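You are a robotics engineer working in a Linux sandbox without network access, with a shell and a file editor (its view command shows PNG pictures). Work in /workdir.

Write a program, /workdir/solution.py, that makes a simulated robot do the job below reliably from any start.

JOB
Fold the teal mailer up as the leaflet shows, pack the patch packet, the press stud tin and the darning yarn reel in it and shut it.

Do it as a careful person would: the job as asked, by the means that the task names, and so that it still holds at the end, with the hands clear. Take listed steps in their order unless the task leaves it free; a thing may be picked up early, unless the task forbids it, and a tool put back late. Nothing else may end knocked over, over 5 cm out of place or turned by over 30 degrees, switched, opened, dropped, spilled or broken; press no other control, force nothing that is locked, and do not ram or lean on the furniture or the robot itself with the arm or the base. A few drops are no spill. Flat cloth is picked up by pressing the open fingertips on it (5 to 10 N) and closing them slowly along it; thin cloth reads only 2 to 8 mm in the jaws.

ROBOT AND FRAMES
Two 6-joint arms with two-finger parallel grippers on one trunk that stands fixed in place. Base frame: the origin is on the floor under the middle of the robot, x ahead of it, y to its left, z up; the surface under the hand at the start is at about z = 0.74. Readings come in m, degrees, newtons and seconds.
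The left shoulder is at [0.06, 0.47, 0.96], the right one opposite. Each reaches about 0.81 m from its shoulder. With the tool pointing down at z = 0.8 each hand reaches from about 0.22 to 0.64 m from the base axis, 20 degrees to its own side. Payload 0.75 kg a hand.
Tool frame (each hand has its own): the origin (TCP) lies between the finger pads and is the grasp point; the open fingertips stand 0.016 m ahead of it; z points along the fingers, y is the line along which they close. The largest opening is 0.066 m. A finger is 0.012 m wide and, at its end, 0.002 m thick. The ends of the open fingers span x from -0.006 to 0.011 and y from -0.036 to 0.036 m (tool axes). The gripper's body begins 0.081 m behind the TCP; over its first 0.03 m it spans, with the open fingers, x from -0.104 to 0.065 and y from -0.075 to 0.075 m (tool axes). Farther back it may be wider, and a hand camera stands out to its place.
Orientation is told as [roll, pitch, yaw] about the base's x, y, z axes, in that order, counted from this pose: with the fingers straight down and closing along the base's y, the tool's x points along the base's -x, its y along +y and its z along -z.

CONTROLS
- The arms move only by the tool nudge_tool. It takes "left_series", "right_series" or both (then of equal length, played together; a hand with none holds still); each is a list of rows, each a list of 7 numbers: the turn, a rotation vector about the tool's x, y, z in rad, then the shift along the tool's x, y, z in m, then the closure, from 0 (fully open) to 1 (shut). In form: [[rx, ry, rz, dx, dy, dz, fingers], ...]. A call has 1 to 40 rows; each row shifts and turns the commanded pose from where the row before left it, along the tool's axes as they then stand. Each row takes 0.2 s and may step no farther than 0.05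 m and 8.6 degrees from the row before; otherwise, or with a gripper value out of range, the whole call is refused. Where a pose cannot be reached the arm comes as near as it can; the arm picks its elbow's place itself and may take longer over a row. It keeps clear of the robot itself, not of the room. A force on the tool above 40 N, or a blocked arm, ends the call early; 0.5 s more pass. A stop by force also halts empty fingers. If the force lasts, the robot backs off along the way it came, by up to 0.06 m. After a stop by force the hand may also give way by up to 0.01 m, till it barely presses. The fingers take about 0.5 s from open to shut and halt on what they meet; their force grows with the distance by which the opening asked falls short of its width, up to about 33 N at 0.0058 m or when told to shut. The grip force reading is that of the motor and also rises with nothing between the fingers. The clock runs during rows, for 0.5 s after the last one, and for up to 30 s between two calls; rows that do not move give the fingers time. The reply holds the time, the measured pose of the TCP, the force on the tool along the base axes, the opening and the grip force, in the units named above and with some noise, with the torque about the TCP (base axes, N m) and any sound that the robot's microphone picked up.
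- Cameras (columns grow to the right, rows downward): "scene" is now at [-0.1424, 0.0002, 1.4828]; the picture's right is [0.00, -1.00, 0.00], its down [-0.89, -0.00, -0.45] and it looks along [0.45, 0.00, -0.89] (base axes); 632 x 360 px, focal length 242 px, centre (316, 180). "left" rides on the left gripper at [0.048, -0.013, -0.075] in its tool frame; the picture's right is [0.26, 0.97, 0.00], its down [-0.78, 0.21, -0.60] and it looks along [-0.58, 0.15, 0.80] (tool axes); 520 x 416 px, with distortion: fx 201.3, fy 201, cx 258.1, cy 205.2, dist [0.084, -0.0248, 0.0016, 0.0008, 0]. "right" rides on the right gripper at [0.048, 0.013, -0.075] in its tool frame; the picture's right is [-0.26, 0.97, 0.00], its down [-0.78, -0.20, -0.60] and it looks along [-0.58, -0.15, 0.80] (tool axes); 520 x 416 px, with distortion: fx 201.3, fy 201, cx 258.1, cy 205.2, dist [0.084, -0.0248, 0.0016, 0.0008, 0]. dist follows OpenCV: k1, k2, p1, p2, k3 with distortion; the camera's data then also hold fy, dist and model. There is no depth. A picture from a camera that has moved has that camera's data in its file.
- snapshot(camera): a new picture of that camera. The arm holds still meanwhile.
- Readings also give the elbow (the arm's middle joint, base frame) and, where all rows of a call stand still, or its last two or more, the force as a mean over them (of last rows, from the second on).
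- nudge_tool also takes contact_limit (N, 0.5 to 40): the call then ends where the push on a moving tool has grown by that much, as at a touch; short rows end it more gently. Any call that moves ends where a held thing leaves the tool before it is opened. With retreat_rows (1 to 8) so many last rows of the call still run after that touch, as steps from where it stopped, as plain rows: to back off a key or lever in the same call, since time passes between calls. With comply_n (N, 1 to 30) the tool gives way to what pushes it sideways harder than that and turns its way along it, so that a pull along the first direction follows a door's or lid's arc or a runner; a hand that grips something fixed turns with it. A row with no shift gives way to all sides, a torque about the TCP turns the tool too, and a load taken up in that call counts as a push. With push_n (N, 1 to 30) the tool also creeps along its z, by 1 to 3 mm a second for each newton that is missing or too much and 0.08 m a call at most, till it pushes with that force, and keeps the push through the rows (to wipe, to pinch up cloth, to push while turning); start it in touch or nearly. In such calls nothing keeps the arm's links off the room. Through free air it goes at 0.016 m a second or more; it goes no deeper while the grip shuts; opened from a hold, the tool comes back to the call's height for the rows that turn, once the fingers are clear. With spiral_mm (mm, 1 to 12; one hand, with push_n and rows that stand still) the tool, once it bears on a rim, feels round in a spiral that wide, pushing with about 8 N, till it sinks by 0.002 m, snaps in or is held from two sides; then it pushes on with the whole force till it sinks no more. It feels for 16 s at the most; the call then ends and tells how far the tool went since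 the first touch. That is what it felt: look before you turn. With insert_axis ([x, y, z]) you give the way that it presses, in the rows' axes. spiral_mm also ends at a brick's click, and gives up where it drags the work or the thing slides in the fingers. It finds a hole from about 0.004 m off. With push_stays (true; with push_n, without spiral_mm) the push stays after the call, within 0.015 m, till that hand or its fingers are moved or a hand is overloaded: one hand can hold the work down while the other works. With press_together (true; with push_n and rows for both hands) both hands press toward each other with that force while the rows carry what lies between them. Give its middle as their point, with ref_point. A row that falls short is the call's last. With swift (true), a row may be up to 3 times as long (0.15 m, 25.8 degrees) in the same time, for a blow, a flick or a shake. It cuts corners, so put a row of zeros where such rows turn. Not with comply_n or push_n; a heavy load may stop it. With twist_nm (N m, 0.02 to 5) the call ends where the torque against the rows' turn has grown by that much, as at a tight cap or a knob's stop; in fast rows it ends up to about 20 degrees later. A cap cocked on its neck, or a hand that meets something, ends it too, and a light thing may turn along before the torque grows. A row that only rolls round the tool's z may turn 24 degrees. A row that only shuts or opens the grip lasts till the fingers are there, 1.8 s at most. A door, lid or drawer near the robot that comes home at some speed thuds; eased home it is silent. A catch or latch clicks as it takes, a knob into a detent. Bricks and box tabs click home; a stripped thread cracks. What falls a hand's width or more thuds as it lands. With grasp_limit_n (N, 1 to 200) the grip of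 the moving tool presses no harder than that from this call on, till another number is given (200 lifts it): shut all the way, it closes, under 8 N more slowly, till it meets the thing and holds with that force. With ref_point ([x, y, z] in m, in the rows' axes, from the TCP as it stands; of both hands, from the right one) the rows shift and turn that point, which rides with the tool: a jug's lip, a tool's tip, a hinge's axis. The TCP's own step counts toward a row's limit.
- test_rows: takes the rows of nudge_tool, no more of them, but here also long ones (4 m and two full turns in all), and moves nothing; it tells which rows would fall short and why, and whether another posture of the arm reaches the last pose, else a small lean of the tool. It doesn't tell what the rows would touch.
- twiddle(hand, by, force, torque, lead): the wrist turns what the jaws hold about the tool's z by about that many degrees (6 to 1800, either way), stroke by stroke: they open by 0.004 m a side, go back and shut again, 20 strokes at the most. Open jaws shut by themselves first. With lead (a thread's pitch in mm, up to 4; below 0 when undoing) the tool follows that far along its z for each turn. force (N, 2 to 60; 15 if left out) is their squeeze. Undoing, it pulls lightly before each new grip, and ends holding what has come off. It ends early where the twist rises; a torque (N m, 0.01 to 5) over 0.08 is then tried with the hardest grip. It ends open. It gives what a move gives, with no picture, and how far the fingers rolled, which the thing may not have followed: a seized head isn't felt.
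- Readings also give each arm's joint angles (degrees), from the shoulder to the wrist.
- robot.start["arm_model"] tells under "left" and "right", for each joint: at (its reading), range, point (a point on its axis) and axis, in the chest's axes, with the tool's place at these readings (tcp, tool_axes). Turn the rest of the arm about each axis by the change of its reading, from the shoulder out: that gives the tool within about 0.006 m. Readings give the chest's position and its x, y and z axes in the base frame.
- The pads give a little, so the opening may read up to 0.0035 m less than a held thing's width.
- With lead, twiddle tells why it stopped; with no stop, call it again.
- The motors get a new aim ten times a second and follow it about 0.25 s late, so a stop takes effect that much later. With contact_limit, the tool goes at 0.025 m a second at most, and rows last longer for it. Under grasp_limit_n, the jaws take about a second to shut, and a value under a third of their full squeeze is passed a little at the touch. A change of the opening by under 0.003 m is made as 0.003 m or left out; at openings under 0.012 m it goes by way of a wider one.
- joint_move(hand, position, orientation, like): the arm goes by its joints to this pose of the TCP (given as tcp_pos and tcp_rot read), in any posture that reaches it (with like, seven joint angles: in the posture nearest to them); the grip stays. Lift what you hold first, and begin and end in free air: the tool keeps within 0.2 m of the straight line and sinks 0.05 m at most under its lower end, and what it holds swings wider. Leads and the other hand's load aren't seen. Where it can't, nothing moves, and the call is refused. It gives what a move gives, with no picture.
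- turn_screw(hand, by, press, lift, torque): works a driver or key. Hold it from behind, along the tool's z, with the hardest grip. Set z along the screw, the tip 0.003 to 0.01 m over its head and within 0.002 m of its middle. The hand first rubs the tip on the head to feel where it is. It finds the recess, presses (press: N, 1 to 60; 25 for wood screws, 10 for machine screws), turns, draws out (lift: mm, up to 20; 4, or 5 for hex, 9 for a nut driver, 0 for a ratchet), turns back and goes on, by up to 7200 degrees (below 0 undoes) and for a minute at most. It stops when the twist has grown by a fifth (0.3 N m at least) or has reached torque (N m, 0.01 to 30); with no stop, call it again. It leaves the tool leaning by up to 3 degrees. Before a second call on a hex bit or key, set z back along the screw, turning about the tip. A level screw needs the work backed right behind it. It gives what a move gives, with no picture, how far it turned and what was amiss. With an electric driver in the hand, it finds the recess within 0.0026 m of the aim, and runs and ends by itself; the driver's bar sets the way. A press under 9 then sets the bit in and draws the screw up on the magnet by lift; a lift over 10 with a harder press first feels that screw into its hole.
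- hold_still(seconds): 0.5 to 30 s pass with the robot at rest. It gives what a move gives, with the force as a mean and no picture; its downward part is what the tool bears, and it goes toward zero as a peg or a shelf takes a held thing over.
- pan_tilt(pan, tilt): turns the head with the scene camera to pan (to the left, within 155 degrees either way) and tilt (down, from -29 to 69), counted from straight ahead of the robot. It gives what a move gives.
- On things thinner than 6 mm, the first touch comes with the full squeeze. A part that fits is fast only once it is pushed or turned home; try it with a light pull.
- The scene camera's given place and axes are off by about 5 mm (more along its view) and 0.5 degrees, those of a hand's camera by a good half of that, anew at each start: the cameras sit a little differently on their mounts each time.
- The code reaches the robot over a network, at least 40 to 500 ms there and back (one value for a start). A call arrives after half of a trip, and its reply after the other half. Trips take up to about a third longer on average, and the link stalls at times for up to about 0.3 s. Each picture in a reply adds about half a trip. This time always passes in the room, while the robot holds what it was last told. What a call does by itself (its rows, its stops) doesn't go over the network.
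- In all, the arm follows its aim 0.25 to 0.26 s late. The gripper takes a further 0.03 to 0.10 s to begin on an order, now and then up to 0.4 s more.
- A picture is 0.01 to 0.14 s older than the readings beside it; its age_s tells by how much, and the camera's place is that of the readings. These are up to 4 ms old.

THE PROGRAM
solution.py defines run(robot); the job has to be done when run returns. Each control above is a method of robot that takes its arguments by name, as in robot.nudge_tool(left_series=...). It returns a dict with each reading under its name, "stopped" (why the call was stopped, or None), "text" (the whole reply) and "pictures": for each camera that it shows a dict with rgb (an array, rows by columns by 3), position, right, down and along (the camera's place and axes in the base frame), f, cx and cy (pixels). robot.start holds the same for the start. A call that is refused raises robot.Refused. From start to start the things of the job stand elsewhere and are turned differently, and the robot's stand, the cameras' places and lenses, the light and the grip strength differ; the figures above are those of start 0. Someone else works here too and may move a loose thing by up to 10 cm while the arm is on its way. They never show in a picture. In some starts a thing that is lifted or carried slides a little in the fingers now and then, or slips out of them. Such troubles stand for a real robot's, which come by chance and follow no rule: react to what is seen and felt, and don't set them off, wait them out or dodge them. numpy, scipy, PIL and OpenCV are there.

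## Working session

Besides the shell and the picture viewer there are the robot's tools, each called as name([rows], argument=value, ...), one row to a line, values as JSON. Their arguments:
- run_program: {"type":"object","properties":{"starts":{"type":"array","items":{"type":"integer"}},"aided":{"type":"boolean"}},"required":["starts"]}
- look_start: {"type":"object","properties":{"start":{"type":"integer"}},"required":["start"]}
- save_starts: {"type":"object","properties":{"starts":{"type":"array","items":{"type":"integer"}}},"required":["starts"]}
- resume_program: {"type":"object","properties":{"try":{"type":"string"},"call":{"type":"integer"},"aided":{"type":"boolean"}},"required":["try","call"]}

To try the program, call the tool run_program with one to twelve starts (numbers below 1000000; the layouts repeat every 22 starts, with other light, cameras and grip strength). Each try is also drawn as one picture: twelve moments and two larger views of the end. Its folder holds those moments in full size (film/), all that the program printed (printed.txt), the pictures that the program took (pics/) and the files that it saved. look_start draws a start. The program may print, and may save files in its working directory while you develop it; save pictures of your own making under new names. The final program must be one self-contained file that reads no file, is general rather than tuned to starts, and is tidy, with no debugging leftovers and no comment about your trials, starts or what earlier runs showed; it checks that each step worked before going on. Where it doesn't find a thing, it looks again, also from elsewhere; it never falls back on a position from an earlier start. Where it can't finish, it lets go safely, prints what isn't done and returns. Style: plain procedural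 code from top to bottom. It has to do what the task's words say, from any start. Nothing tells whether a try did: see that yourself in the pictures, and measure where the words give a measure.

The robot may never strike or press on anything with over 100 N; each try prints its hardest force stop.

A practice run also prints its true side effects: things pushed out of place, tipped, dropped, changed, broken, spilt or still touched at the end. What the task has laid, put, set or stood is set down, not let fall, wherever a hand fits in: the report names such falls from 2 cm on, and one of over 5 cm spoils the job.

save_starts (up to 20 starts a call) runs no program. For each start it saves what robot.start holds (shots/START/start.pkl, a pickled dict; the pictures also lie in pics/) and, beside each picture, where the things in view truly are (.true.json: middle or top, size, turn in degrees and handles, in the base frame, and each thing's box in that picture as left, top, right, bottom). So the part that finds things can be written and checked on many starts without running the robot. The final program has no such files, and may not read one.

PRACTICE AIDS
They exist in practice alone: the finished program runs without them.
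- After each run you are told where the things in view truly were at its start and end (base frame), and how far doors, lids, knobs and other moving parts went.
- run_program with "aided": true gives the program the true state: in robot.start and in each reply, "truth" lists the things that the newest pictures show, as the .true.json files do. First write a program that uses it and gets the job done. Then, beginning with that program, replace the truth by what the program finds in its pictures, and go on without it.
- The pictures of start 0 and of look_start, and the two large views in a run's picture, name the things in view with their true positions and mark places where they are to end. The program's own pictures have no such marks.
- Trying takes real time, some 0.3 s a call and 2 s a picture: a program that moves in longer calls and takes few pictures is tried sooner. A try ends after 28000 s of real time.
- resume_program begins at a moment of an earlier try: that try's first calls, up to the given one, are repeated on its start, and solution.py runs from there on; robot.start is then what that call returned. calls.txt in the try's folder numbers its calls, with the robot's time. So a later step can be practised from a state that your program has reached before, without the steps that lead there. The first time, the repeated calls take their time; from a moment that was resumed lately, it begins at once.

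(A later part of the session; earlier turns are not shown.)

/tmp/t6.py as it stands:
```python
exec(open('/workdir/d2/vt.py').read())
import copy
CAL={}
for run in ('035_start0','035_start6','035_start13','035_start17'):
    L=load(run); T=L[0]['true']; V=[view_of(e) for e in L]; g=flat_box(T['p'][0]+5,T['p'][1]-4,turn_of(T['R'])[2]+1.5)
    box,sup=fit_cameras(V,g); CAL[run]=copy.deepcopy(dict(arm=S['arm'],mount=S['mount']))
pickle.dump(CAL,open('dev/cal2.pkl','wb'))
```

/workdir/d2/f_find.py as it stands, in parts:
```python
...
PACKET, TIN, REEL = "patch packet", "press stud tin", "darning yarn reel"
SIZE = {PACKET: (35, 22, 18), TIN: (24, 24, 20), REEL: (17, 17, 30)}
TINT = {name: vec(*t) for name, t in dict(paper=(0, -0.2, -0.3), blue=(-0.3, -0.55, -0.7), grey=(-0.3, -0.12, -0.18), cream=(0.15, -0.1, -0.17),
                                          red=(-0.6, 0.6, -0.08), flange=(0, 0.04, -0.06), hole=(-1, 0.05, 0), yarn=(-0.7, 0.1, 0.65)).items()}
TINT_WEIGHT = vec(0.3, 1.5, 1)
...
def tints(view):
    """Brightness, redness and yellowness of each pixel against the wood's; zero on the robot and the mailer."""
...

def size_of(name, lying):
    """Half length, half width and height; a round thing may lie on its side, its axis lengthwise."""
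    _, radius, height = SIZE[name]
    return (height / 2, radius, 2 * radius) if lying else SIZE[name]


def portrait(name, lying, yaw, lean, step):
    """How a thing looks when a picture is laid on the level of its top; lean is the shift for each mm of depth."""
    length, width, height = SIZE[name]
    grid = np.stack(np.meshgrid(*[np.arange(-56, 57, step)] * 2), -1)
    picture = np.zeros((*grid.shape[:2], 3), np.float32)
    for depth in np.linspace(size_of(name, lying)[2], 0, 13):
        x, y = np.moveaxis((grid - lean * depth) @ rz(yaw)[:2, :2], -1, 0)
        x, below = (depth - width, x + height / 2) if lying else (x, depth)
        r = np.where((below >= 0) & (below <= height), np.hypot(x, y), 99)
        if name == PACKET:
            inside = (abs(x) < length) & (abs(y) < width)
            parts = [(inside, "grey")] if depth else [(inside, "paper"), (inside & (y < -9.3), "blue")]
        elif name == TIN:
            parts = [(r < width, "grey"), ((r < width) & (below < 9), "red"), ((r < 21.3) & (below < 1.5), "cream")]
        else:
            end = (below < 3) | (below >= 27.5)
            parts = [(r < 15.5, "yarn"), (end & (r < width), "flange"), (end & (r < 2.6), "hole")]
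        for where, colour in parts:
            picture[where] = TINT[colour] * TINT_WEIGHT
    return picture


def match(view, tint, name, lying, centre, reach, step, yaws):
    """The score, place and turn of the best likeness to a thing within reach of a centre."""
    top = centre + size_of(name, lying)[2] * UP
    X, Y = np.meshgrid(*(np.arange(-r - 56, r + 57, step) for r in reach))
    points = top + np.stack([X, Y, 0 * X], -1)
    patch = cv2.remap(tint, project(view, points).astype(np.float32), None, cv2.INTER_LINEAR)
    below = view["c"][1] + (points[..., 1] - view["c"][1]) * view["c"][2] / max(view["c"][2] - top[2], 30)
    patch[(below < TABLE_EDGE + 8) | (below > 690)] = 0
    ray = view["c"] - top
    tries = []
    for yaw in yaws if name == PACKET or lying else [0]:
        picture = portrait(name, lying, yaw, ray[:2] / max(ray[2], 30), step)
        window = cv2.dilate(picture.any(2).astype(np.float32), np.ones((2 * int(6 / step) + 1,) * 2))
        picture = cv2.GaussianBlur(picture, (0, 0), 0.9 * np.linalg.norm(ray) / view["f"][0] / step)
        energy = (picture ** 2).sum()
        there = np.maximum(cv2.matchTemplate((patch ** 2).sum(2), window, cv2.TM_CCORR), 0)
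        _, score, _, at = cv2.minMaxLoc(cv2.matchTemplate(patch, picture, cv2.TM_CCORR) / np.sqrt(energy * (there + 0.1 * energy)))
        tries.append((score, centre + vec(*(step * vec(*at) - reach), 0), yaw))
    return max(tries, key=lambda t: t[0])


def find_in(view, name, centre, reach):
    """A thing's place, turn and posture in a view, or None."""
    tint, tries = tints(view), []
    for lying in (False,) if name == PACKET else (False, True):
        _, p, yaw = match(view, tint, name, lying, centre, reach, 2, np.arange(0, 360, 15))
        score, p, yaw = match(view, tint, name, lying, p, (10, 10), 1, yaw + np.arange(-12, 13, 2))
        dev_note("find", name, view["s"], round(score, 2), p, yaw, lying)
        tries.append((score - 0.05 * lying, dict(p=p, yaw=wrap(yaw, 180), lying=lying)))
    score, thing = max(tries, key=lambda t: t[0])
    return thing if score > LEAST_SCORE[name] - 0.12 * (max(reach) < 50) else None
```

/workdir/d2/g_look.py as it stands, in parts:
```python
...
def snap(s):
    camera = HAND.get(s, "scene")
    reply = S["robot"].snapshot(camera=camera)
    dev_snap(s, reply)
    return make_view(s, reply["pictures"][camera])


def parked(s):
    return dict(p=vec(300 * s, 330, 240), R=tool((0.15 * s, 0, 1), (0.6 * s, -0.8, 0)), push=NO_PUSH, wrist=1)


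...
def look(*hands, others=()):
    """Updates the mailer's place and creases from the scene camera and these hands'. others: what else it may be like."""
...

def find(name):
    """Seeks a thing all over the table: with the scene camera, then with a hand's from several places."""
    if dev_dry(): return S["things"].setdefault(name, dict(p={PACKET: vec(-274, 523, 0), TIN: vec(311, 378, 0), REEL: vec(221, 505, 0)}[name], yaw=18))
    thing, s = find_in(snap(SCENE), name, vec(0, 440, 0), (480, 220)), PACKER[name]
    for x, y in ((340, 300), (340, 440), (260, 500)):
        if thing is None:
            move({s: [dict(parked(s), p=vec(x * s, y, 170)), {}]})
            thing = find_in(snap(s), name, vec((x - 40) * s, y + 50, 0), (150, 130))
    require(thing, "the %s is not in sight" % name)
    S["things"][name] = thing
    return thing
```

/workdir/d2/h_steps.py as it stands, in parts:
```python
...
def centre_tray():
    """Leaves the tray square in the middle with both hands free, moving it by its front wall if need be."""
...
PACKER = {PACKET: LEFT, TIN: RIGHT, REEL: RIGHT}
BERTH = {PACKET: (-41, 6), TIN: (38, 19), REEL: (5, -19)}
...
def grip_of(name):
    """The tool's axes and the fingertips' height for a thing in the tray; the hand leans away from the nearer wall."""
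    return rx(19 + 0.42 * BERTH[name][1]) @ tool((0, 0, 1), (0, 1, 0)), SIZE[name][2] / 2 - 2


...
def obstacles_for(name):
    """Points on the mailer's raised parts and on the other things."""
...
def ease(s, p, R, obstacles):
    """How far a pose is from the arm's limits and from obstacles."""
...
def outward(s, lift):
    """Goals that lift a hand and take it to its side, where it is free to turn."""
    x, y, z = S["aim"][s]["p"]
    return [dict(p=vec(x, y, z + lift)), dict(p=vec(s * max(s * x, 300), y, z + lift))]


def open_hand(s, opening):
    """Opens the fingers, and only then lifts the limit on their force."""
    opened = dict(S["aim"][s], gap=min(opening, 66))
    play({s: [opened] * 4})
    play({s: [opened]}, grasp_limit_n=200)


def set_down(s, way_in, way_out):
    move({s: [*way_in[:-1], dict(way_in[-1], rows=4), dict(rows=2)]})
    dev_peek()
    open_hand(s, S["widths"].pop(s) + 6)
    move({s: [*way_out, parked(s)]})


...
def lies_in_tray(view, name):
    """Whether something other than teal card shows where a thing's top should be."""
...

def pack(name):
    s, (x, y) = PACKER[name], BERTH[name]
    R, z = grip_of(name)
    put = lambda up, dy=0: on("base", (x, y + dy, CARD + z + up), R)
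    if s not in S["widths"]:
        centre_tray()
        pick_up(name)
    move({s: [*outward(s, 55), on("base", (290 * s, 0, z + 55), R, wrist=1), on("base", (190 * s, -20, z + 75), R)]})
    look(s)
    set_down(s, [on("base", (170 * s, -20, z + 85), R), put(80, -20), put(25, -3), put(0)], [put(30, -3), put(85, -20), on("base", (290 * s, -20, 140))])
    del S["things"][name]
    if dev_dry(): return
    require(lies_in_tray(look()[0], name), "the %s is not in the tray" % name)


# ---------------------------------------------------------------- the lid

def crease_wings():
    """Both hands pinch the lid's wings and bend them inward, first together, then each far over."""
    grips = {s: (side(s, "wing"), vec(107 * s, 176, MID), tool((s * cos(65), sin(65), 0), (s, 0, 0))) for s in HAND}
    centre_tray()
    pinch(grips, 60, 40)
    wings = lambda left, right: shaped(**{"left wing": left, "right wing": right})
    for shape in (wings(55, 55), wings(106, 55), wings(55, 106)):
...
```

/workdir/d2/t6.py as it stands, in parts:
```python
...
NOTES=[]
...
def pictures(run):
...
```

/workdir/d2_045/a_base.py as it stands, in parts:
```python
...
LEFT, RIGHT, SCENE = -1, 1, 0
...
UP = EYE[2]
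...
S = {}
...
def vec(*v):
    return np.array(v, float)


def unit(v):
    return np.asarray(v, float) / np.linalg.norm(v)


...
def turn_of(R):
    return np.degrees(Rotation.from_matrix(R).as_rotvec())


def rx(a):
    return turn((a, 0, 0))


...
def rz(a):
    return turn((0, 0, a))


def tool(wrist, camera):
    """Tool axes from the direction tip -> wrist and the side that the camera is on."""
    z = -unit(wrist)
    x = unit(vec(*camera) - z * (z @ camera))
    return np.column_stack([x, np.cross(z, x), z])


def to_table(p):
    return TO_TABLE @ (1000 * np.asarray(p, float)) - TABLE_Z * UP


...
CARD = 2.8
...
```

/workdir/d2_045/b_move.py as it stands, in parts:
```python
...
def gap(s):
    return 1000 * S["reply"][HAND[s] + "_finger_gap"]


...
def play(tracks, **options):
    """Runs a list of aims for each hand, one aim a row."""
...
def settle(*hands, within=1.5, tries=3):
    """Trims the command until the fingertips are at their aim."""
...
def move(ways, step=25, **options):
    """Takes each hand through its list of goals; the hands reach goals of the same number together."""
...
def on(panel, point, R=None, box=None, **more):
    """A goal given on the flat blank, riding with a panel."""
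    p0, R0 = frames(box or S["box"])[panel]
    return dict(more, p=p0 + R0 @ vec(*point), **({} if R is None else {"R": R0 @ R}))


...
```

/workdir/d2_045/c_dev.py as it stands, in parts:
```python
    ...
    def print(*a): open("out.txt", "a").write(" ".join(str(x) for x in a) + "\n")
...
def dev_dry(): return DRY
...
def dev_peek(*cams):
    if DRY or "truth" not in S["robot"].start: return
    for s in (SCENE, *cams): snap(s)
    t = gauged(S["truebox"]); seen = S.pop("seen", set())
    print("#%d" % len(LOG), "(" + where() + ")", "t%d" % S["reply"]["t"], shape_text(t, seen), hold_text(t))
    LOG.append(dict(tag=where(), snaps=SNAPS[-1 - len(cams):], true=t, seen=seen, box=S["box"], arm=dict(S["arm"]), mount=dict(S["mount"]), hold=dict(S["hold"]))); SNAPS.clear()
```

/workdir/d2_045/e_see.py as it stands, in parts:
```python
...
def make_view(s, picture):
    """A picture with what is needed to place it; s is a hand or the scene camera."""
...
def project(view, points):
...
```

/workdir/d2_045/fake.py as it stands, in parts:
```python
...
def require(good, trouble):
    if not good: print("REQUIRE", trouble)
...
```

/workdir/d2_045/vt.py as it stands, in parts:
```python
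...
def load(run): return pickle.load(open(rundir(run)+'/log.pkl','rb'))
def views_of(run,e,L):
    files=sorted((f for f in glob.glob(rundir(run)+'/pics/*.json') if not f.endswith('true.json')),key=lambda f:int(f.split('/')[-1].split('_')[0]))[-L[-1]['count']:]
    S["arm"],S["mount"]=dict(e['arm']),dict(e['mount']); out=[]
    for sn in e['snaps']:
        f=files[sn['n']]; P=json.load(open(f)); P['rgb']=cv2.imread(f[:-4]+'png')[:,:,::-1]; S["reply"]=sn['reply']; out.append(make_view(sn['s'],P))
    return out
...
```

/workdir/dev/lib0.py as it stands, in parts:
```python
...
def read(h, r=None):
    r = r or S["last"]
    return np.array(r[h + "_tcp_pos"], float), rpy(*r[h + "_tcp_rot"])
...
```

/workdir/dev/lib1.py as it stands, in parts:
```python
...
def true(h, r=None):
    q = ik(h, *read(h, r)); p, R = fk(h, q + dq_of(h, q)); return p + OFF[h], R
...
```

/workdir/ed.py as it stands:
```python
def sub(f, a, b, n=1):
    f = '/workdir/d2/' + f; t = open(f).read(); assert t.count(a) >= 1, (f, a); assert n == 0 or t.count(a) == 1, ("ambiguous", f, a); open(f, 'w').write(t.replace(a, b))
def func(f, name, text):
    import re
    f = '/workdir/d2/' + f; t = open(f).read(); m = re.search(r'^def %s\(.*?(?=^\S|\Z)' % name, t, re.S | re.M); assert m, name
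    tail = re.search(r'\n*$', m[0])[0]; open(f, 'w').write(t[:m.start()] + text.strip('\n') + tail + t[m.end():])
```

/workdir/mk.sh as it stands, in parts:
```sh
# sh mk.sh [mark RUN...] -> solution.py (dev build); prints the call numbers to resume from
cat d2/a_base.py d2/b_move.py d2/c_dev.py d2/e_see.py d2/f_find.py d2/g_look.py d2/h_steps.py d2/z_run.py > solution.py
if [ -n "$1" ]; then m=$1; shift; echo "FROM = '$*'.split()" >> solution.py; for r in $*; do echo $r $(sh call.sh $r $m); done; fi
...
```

```bash
cd /workdir && python3 d2/t6.py 045_start2 reel 291 293 297 299 318 320 | tail -6
```

```text
291 0 [(0.89, array([293., 454.,   0.]), 0, False), (0.8, array([285., 430.,   0.]), np.int64(258), True)] 0.5s
293 1 [(0.29, array([331., 473.,   0.]), 0, False), (0.27, array([333., 494.,   0.]), np.int64(123), True)] 0.2s
297 0 [(0.86, array([384., 490.,   0.]), 0, False), (0.81, array([375., 466.,   0.]), np.int64(258), True)] 0.5s
299 1 [(0.69, array([385., 489.,   0.]), 0, False), (0.5, array([397., 513.,   0.]), np.int64(68), True)] 0.2s
318 0 [(0.68, array([386., 550.,   0.]), 0, False), (0.76, array([384., 528.,   0.]), np.int64(288), True)] 0.5s
320 1 [(0.65, array([380., 498.,   0.]), 0, False), (0.73, array([382., 526.,   0.]), np.int64(277), True)] 0.2s
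```

View /workdir/v/a.png

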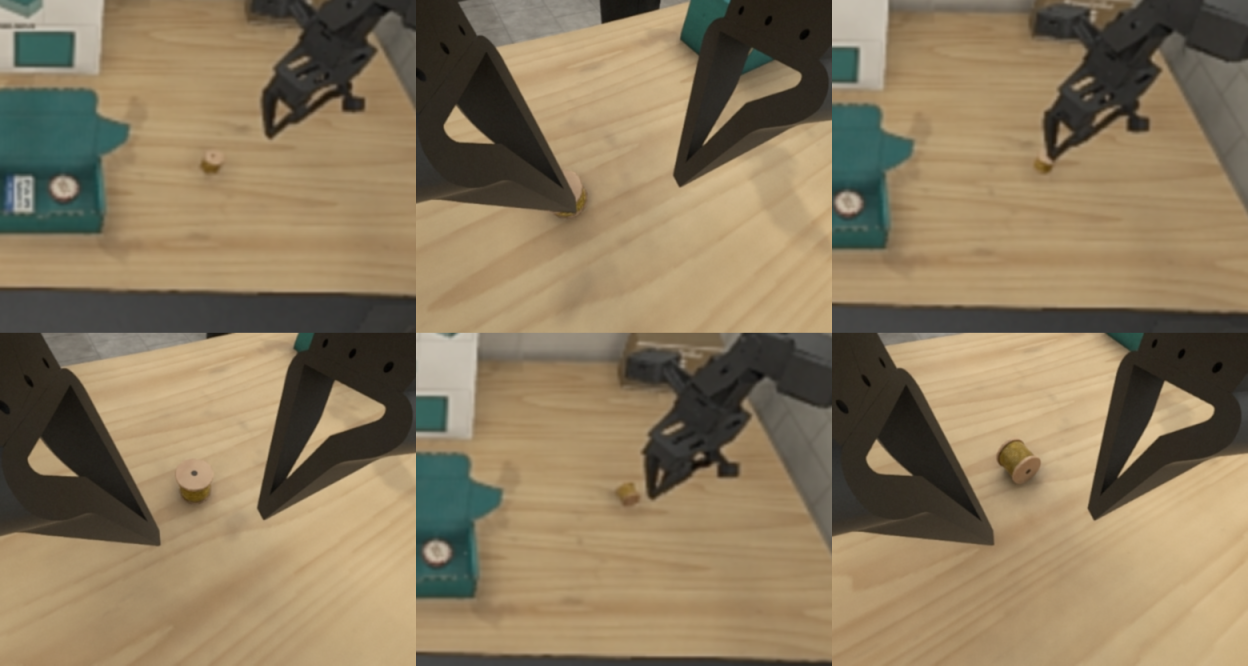

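```bash
cd /workdir && cat > /tmp/p.py <<'E'
__name__='x'
exec(open('/workdir/d2/t6.py').read())
files,view=pictures('045_start2'); rows=[]
for n,p,ly,yaw in ((299,vec(386.9,491.1,0),False,0),(320,vec(383,527,0),True,280),(291,vec(293,454,0),False,0),(318,vec(384,527,0),True,280)):
    v=view(n); t=tints(v); top=p+size_of(REEL,ly)[2]*UP
    X,Y=np.meshgrid(*[np.arange(-56,57,1.)]*2); px=project(v,top+np.stack([X,Y,0*X],-1)).astype(np.float32)
    ray=v['c']-top; pic=portrait(REEL,ly,yaw,ray[:2]/ray[2],1); f=lambda a:np.clip(128+200*a,0,255).astype(np.uint8)
    rows.append(np.vstack([cv2.remap(v['rgb'],px,None,1)[::-1,:,::-1].astype(np.uint8),f(cv2.remap(t,px,None,1))[::-1],f(pic)[::-1]]))
    P=cv2.remap(t,px,None,1)/TINT_WEIGHT
    for k in ('yarn','flange'):
        m=cv2.erode((abs(pic-TINT[k]*TINT_WEIGHT).max(2)<1e-4).astype(np.uint8),np.ones((3,3)))>0; print(n,k,'%.2f %.2f %.2f'%tuple(np.median(P[m],0)))
cv2.imwrite('/workdir/v/a.png',cv2.resize(np.hstack(rows),None,fx=2.2,fy=2.2))
E
python3 /tmp/p.py
```

```text
299 yarn -0.72 0.08 0.26
299 flange -0.07 0.04 -0.06
320 yarn -0.66 0.06 0.40
320 flange -0.61 0.11 0.05
291 yarn -0.72 0.12 0.40
291 flange 0.00 0.03 -0.05
318 yarn -0.44 0.08 0.30
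318 flange -0.55 0.13 0.09
```

View /workdir/v/a.png

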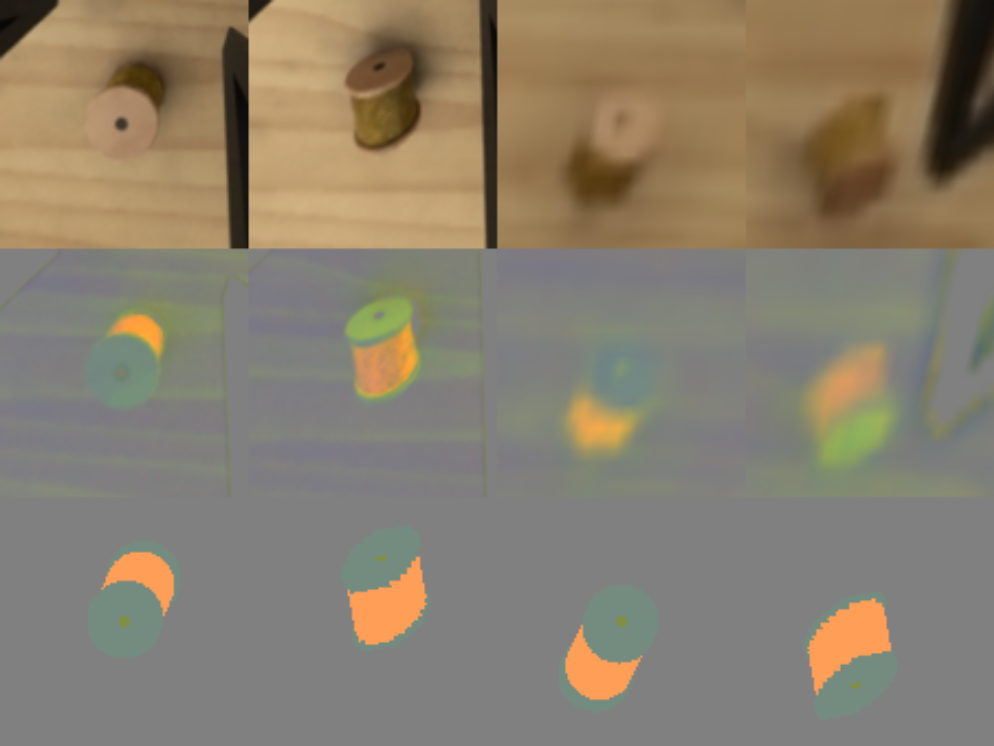

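```bash
cd /workdir && python3 - <<'E'
exec(open('ed.py').read())
sub('f_find.py','(end & (r < width), "flange")','(end & (r < width), "shade" if lying else "flange")')
sub('f_find.py','hole=(-1, 0.05, 0), yarn=(-0.7, 0.1, 0.65))','shade=(-0.6, 0.12, 0.05), hole=(-1, 0.05, 0),\n                                          yarn=(-0.7, 0.1, 0.5))')
sub('f_find.py','tries.append((score - 0.05 * lying,','tries.append((score - 0.03 * lying,')
E
python3 d2/t6.py 045_start2 reel 291 293 297 299 318 320 | tail -6
cat > d2/t3.py <<'E'
# regression of thing finding on the saved starts: score upright/lying and error
exec(open('/workdir/d2/vt.py').read())
N=[]
def dev_note(*a): N.append(a)
for n in range(20):
    st=pickle.load(open('/workdir/shots/%d/start.pkl'%n,'rb')); S["reply"]=st; v=make_view(0,st["pictures"]["scene"])
    T=json.load(open(glob.glob('/workdir/shots/%d/pics/*scene*.true.json'%n)[0])); T=T if isinstance(T,list) else [x for x in T.values() if isinstance(x,list)][0]
    T={t['name']:t for t in T}; o=''
    for name in SIZE:
        N.clear(); r=find_in(v,name,vec(0,440,0),(480,220))
        o+=' | '+' '.join('%.2f %s'%(a[3], '%3.0f'%np.linalg.norm((a[4]-to_table(T[name]['centre']))[:2]) if name in T else 'hid') for a in N)
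    print(n,o)
E
python3 d2/t3.py
```

```text
291 0 [(0.93, array([293., 454.,   0.]), 0, False), (0.78, array([285., 430.,   0.]), np.int64(258), True)] 0.5s
293 1 [(0.32, array([331., 473.,   0.]), 0, False), (0.34, array([333., 494.,   0.]), np.int64(282), True)] 0.2s
297 0 [(0.89, array([384., 490.,   0.]), 0, False), (0.81, array([373., 467.,   0.]), np.int64(243), True)] 0.5s
299 1 [(0.72, array([385., 489.,   0.]), 0, False), (0.53, array([398., 512.,   0.]), np.int64(68), True)] 0.2s
318 0 [(0.71, array([386., 550.,   0.]), 0, False), (0.89, array([383., 526.,   0.]), np.int64(93), True)] 0.5s
320 1 [(0.67, array([380., 498.,   0.]), 0, False), (0.83, array([383., 526.,   0.]), np.int64(94), True)] 0.2s
0  | 0.91   5 | 0.81   6 0.55 544 | 0.92   7 0.83  20
1  | 0.92   7 | 0.81   3 0.56 559 | 0.93   2 0.82  25
2  | 0.91   7 | 0.79  13 0.45 510 | 0.93  13 0.79  36
3  | 0.93   1 | 0.79   1 0.49 437 | 0.91   4 0.82  29
4  | 0.91  11 | 0.76   8 0.46 500 | 0.92   9 0.79  34
5  | 0.92   0 | 0.77   3 0.51 537 | 0.93   2 0.80  28
6  | 0.92  15 | 0.68   6 0.53 616 | 0.93   8 0.80  21
7  | 0.73  15 | 0.83  16 0.51 263 | 0.95  19 0.84  12
8  | 0.92   8 | 0.75  14 0.45 660 | 0.93  15 0.78  19
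9  | 0.79   3 | 0.78   6 0.53 457 | 0.92   6 0.80  32
10  | 0.87   1 | 0.79   6 0.60  27 | 0.89   5 0.86  21
11  | 0.90  15 | 0.79  10 0.37  44 | 0.92  11 0.82  23
12  | 0.86   4 | 0.71   4 0.46 523 | 0.92   5 0.79  26
13  | 0.92  17 | 0.76  16 0.44 502 | 0.92  17 0.80  31
14  | 0.84   4 | 0.55   5 0.55 460 | 0.90   3 0.80  26
15  | 0.91   9 | 0.73   8 0.57 501 | 0.91   8 0.76  29
16  | 0.90   3 | 0.71   3 0.33 587 | 0.91   2 0.73  28
17  | 0.92   2 | 0.83   3 0.43  45 | 0.90   3 0.85  27
18  | 0.91   8 | 0.69   6 0.50 590 | 0.92   8 0.80  28
19  | 0.92  20 | 0.79  15 0.47 194 | 0.93  16 0.79  17
```

```bash
cd /workdir && python3 - <<'E'
exec(open('ed.py').read())
t=open('d2/f_find.py').read()
i=t.index('def size_of'); j=t.index('def portrait'); open('d2/f_find.py','w').write(t[:i]+t[j:])
func('f_find.py','portrait','''
def portrait(name, lying, yaw, lean, step):
    """How a thing looks when a picture is laid on the level of its top; lean is the shift for each mm of depth."""
    length, width, height = SIZE[name]
    grid = np.stack(np.meshgrid(*[np.arange(-56, 57, step)] * 2), -1)
    picture = np.zeros((*grid.shape[:2], 3), np.float32)
    for depth in np.linspace(height, -4 * lying, 13):
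        x, y = np.moveaxis((grid - lean * depth) @ rz(yaw)[:2, :2], -1, 0)
        r, along = (np.hypot(depth + width - height, y), abs(x)) if lying else (np.hypot(x, y), abs(depth - height / 2))
        if name == PACKET:
            inside = (abs(x) < length) & (abs(y) < width)
            parts = [(inside, "grey")] if depth else [(inside, "paper"), (inside & (y < -9.3), "blue")]
        elif name == TIN:
            parts = [(r < width, "red" if depth < 9 else "grey"), (r < (0 if depth else 21.3), "cream")]
        else:
            end = (along > 12) & (along <= 15)
            parts = [((r < 15) & (along < 15), "yarn"), (end & (r < width), "shade" if lying else "flange"), (end & (r < 2.6), "hole")]
        for where, colour in parts:
            picture[where] = TINT[colour] * TINT_WEIGHT
    return picture
''')
sub('f_find.py','centre + size_of(name, lying)[2] * UP','centre + SIZE[name][2] * UP')
sub('f_find.py','(False,) if name == PACKET else (False, True)','(False, True) if name == REEL else (False,)')
sub('f_find.py','"""A thing\'s place, turn and posture in a view, or None."""','"""A thing\'s place and turn in a view, and whether it lies on its side; None if it is not there."""')
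E
python3 d2/t6.py 045_start2 reel 291 293 297 299 318 320 | tail -6; python3 d2/t3.py | cut -d'|' -f4 | tr '\n' ';'
cat > /tmp/q.py <<'E'
__name__='x'
exec(open('/workdir/d2/t6.py').read())
for d in sorted(glob.glob('/workdir/runs/045*')):
    run=d.split('/')[-1]; L=load(run); E=[e for e in L if e.get('tag')=='pack' and len(e['snaps'])==1]; o=''
    for e,name in zip(E,(PACKET,TIN,REEL)):
        v=views_of(run,e,L)[0]
        for c,reach in ((vec(0,440,0),(480,220)),(e['box']['p'],(85,50))):
            NOTES.clear(); find_in(v,name,c,reach); o+=' | '+' '.join('%.2f %s'%(a[3],(a[4]-e['box']['p'])[:2].round()) for a in NOTES)
    print(run[4:],o)
E
python3 /tmp/q.py
```

```text
291 0 [(0.93, array([293., 453.,   0.]), 0, False), (0.79, array([285., 430.,   0.]), np.int64(78), True)] 0.5s
293 1 [(0.33, array([331., 473.,   0.]), 0, False), (0.35, array([333., 493.,   0.]), np.int64(86), True)] 0.2s
297 0 [(0.9, array([384., 490.,   0.]), 0, False), (0.82, array([373., 467.,   0.]), np.int64(63), True)] 0.5s
299 1 [(0.75, array([385., 489.,   0.]), 0, False), (0.56, array([397., 513.,   0.]), np.int64(67), True)] 0.2s
318 0 [(0.71, array([386., 550.,   0.]), 0, False), (0.89, array([383., 526.,   0.]), np.int64(93), True)] 0.5s
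320 1 [(0.67, array([380., 499.,   0.]), 0, False), (0.86, array([382., 525.,   0.]), np.int64(97), True)] 0.2s
 0.93   6 0.84  21; 0.93   3 0.83  25; 0.93  13 0.81  37; 0.91   4 0.83  29; 0.93  10 0.81  35; 0.93   3 0.81  29; 0.93   8 0.80  21; 0.95  19 0.85  12; 0.93  15 0.79  19; 0.92   6 0.81  32; 0.89   5 0.86  21; 0.93  11 0.83  24; 0.92   5 0.80  26; 0.93  17 0.81  31; 0.90   3 0.81  26; 0.91   8 0.78  29; 0.91   2 0.75  28; 0.90   3 0.87  27; 0.92   8 0.81  28; 0.93  16 0.80  18;start0  | 0.81 [-38.   9.] | 0.81 [-38.  10.] | 0.48 [37. 23.] | 0.48 [36. 23.] | 0.42 [286. -59.] 0.39 [-395.  241.] | 0.35 [  3. -13.] 0.20 [  1. -40.]
start13  | 0.86 [-38.  13.] | 0.86 [-38.  13.] | 0.44 [36. 24.] | 0.44 [36. 24.] | 0.37 [301. -59.] 0.41 [174. 234.] | 0.09 [  4. -30.] 0.05 [ 95. -60.]
start14 
start17  | 0.82 [-35.  11.] | 0.82 [-34.  11.] | 0.36 [35. 23.] | 0.36 [35. 22.] | 0.47 [-386.  249.] 0.54 [480. -77.] | 0.05 [ 13. -19.] 0.01 [ -3. -44.]
start2  | 0.82 [-37.  14.] | 0.82 [-37.  13.] | 0.41 [35. 21.] | 0.41 [35. 22.]
start4  | 0.89 [-40.  12.] | 0.89 [-39.  11.] | 0.38 [35. 22.] | 0.38 [35. 22.] | 0.46 [191. -72.] 0.40 [171. 212.] | 0.15 [  9. -17.] 0.04 [ 95. -60.]
start7  | 0.64 [-39.   8.] | 0.64 [-39.   7.] | 0.46 [33. 27.] | 0.46 [34. 26.] | 0.58 [  2. -12.] 0.45 [-47. 281.] | 0.58 [  2. -12.] 0.38 [  2. -39.]
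start9  | 0.85 [-38.  11.] | 0.85 [-38.  11.] | 0.39 [36. 23.] | 0.39 [36. 23.] | 0.47 [  5. -14.] 0.46 [177. 226.] | 0.48 [  5. -14.] 0.26 [  3. -41.]
```

```bash
cd /workdir && python3 - <<'E'
exec(open('ed.py').read())
func('h_steps.py','pick_up','''
def in_tray(p):
    return S["box"]["left top"] > 45 and (abs((p - S["box"]["p"]) @ S["box"]["R"]) < (85, 53, 60)).all()


def grasp_of(name, thing):
    """The easiest grasp of a thing: across its width, and the nearest to how the hand is turned."""
    s, obstacles = PACKER[name], obstacles_for(name)
    R, z = grip_of(name)
    yaws = thing["yaw"] + vec(-90, 90) if name == PACKET or thing["lying"] else np.arange(-165, 181, 15)
    if in_tray(thing["p"]):
        R = rx(19 + 0.42 * (thing["p"] - S["box"]["p"])[1]) @ tool((0, 0, 1), (0, 1, 0))
        return dict(p=thing["p"] + (z + CARD) * UP, R=rz(min(yaws, key=abs)) @ R, gap=2 * SIZE[name][1] + 14)
    merit = lambda R: min(20, *(ease(s, thing["p"] + (z + up) * UP, R, obstacles) for up in (0, 100)))
    R = max((rz(a) @ R for a in yaws), key=lambda R: merit(R) - np.linalg.norm(turn_of(R @ S["aim"][s]["R"].T)) / 100)
    return dict(p=thing["p"] + z * UP, R=R, gap=66)


def pick_up(name):
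    s, width = PACKER[name], 2 * SIZE[name][1]
    above = lambda grasp, up, **more: dict(grasp, p=grasp["p"] + up * UP, **more)
    for _ in range(5):
        thing = find(name)
        grasp = grasp_of(name, thing)
        if in_tray(thing["p"]):
            move({s: [parked(s), dict(grasp, p=vec(250 * s, 330, 130), wrist=1), dict(p=grasp["p"] + (0, -20, 100))]})
        else:
            aslant = grasp["p"] + 55 * unit(grasp["R"][:, 0] * (1, 1, 0)) + 35 * UP
            move({s: [dict(grasp, p=vec(300 * s, thing["p"][1], 150), wrist=1), above(grasp, 90), dict(p=aslant), {}]})
            thing = thing if dev_dry() else find_in(snap(s), name, thing["p"], (35, 35))
        if thing:
            grasp = grasp_of(name, thing)
            move({s: [above(grasp, 35, wrist=1), dict(grasp, rows=3)]})
            settle(s, within=2, tries=1)
            play({s: [dict(S["aim"][s], gap=0)] * 8}, grasp_limit_n=7.5)
            dev_note(name, "gap", round(gap(s), 1))
            dev_peek()
            if dev_dry() or -8 < gap(s) - width < 3:
                S["widths"][s] = width
                return
            open_hand(s, grasp["gap"])
        move({s: [*outward(s, 100), parked(s)]})
    require(False, "the %s could not be picked up" % name)
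''')
func('h_steps.py','pack','''
def pack(name):
    s, (x, y) = PACKER[name], BERTH[name]
    R, z = grip_of(name)
    put = lambda up, dy=0: on("base", (x, y + dy, CARD + z + up), R)
    if s not in S["widths"]:
        centre_tray()
        p = find(name)["p"]
        if in_tray(p) and (name == REEL or np.linalg.norm(p - put(-z)["p"]) < 10):
            del S["things"][name]
            return
        pick_up(name)
    way = [dict(p=S["aim"][s]["p"] + 25 * UP)]
    if not in_tray(S["aim"][s]["p"]):
        move({s: [*outward(s, 55), on("base", (290 * s, 0, z + 55), R, wrist=1), on("base", (190 * s, -20, z + 75), R)]})
        look(s)
        way = [on("base", (170 * s, -20, z + 85), R), put(80, -20)]
    set_down(s, [*way, put(25, -3), put(0)], [put(30, -3), put(85, -20), on("base", (290 * s, -20, 140))])
    del S["things"][name]
    if dev_dry(): return
    dev_tray_view(name)
    require(lies_in_tray(look()[0], name), "the %s is not in the tray" % name)
''')
func('g_look.py','find','''
def find(name):
    """Seeks a thing all over the table: with the scene camera, then with a hand's from several places."""
    if dev_dry(): return S["things"].setdefault(name, dict(p={PACKET: vec(-274, 523, 0), TIN: vec(311, 378, 0), REEL: vec(221, 505, 0)}[name], yaw=18, lying=False))
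    thing, s = find_in(snap(SCENE), name, vec(0, 440, 0), (480, 220)), PACKER[name]
    for x, y in ((50, 330), (340, 300), (340, 440), (260, 500)):
        if thing is None:
            move({s: [dict(parked(s), p=vec(x * s, y, 170), gap=66), {}]})
            thing = find_in(snap(s), name, vec((x - 40) * s, y + 50, 0), (150, 130))
    require(thing, "the %s is not in sight" % name)
    S["things"][name] = thing
    return thing
''')
open('d2/c_dev.py','a').write('''def dev_tray_view(name):
    s = PACKER[name]; move({s: [dict(parked(s), p=vec(50 * s, 330, 170), gap=66), {}]}); find_in(snap(s), name, vec(10 * s, 380, 0), (150, 130)); move({s: [parked(s)]})
''')
E
sh mk.sh && python3 d2/dry.py 2>&1 | awk '/== lwall/,/== reel/'; python3 d2/fake.py | tail -22
```

```text
== lwall 196
  f709-710 hold_front:1108 Rfing=-0(Rinner@0)
  f711-717 let_go:983 Rfing=-0(Rinner@2)
  f820-835 set_down:1324 Lbody=16(cam/lid@13)
  f836-872 set_down:1327 Lbody=18(cam/Lwing@0)
== packet 245
  f926-941 set_down:1324 Rbody=15(cam/lid@13)
  f942-978 set_down:1327 Rbody=16(cam/lid@0)
== tin 275
== reel 311
   . find patch packet 0 0.95 [-227.  398.    0.] 71 False
   . find patch packet -1 0.94 [-228.  400.    0.] 69 False
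   . find press stud tin 0 0.85 [246. 327.   0.] 0 False
   . find press stud tin 1 0.87 [249. 329.   0.] 0 False
   . find patch packet 0 0.96 [-317.  400.    0.] 69 False
   . find patch packet 0 0.96 [-317.  400.    0.] 69 False
   . find patch packet -1 0.94 [-320.  401.    0.] 71 False
   . find patch packet -1 0.94 [-40. 371.   0.] 69 False
   . find press stud tin 0 0.88 [297. 330.   0.] 0 False
   . find press stud tin 0 0.88 [297. 330.   0.] 0 False
   . find press stud tin 1 0.85 [300. 331.   0.] 0 False
   . find press stud tin 1 0.83 [ 39. 377.   0.] 0 False
   . find darning yarn reel 0 0.93 [218. 500.   0.] 0 False
   . find darning yarn reel 0 0.75 [211. 476.   0.] 75 True
   . find darning yarn reel 0 0.93 [218. 500.   0.] 0 False
   . find darning yarn reel 0 0.75 [211. 476.   0.] 75 True
   . find darning yarn reel 1 0.77 [224. 504.   0.] 0 False
   . find darning yarn reel 1 0.5 [203. 496.   0.] 23 True
   . find darning yarn reel 1 0.58 [  5. 346.   0.] 0 False
   . find darning yarn reel 1 0.33 [ 21. 328.   0.] 147 True
#97 press_lid t559 p [  0.2 365.9   0.1] r [ 0.  -0.   0.2] front=92 back=91 lid=90 tuck=90 Lwing=90 Rwing=90 ERR [ 0.1 -0.   0.3] [ 0.1 -0.  -0.1] tuck-8 n 728
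== MARK shut t 562.2000000000004
```

```bash
cd /workdir && ls && wc -l d2/*.py solution.py
```

```text
__pycache__
call.sh
d2
d2_043
d2_045
d2_old
dev
ed.py
hp.py
key.sh
lv.py
mk.sh
o.sh
oo.sh
pics
runs
s2.sh
sh.py
shots
solution.py
start0
sum.sh
tr.py
v
   198 d2/a_base.py
   193 d2/b_move.py
    96 d2/c_dev.py
   282 d2/d_steps.py
    98 d2/dry.py
   232 d2/e_see.py
   131 d2/f_find.py
    57 d2/fake.py
    96 d2/g_look.py
   564 d2/h_steps.py
     9 d2/q.py
    11 d2/r1.py
     4 d2/r10.py
    35 d2/r11.py
    29 d2/r2.py
    16 d2/r3.py
     6 d2/r4.py
    21 d2/r5.py
    22 d2/r6.py
    14 d2/r7.py
     5 d2/r8.py
    19 d2/r9.py
     9 d2/t1.py
     5 d2/t2.py
    12 d2/t3.py
    15 d2/t4.py
    20 d2/t5.py
    21 d2/t6.py
    43 d2/vt.py
    31 d2/x1.py
    55 d2/z_run.py
  1565 solution.py
  3914 total
```

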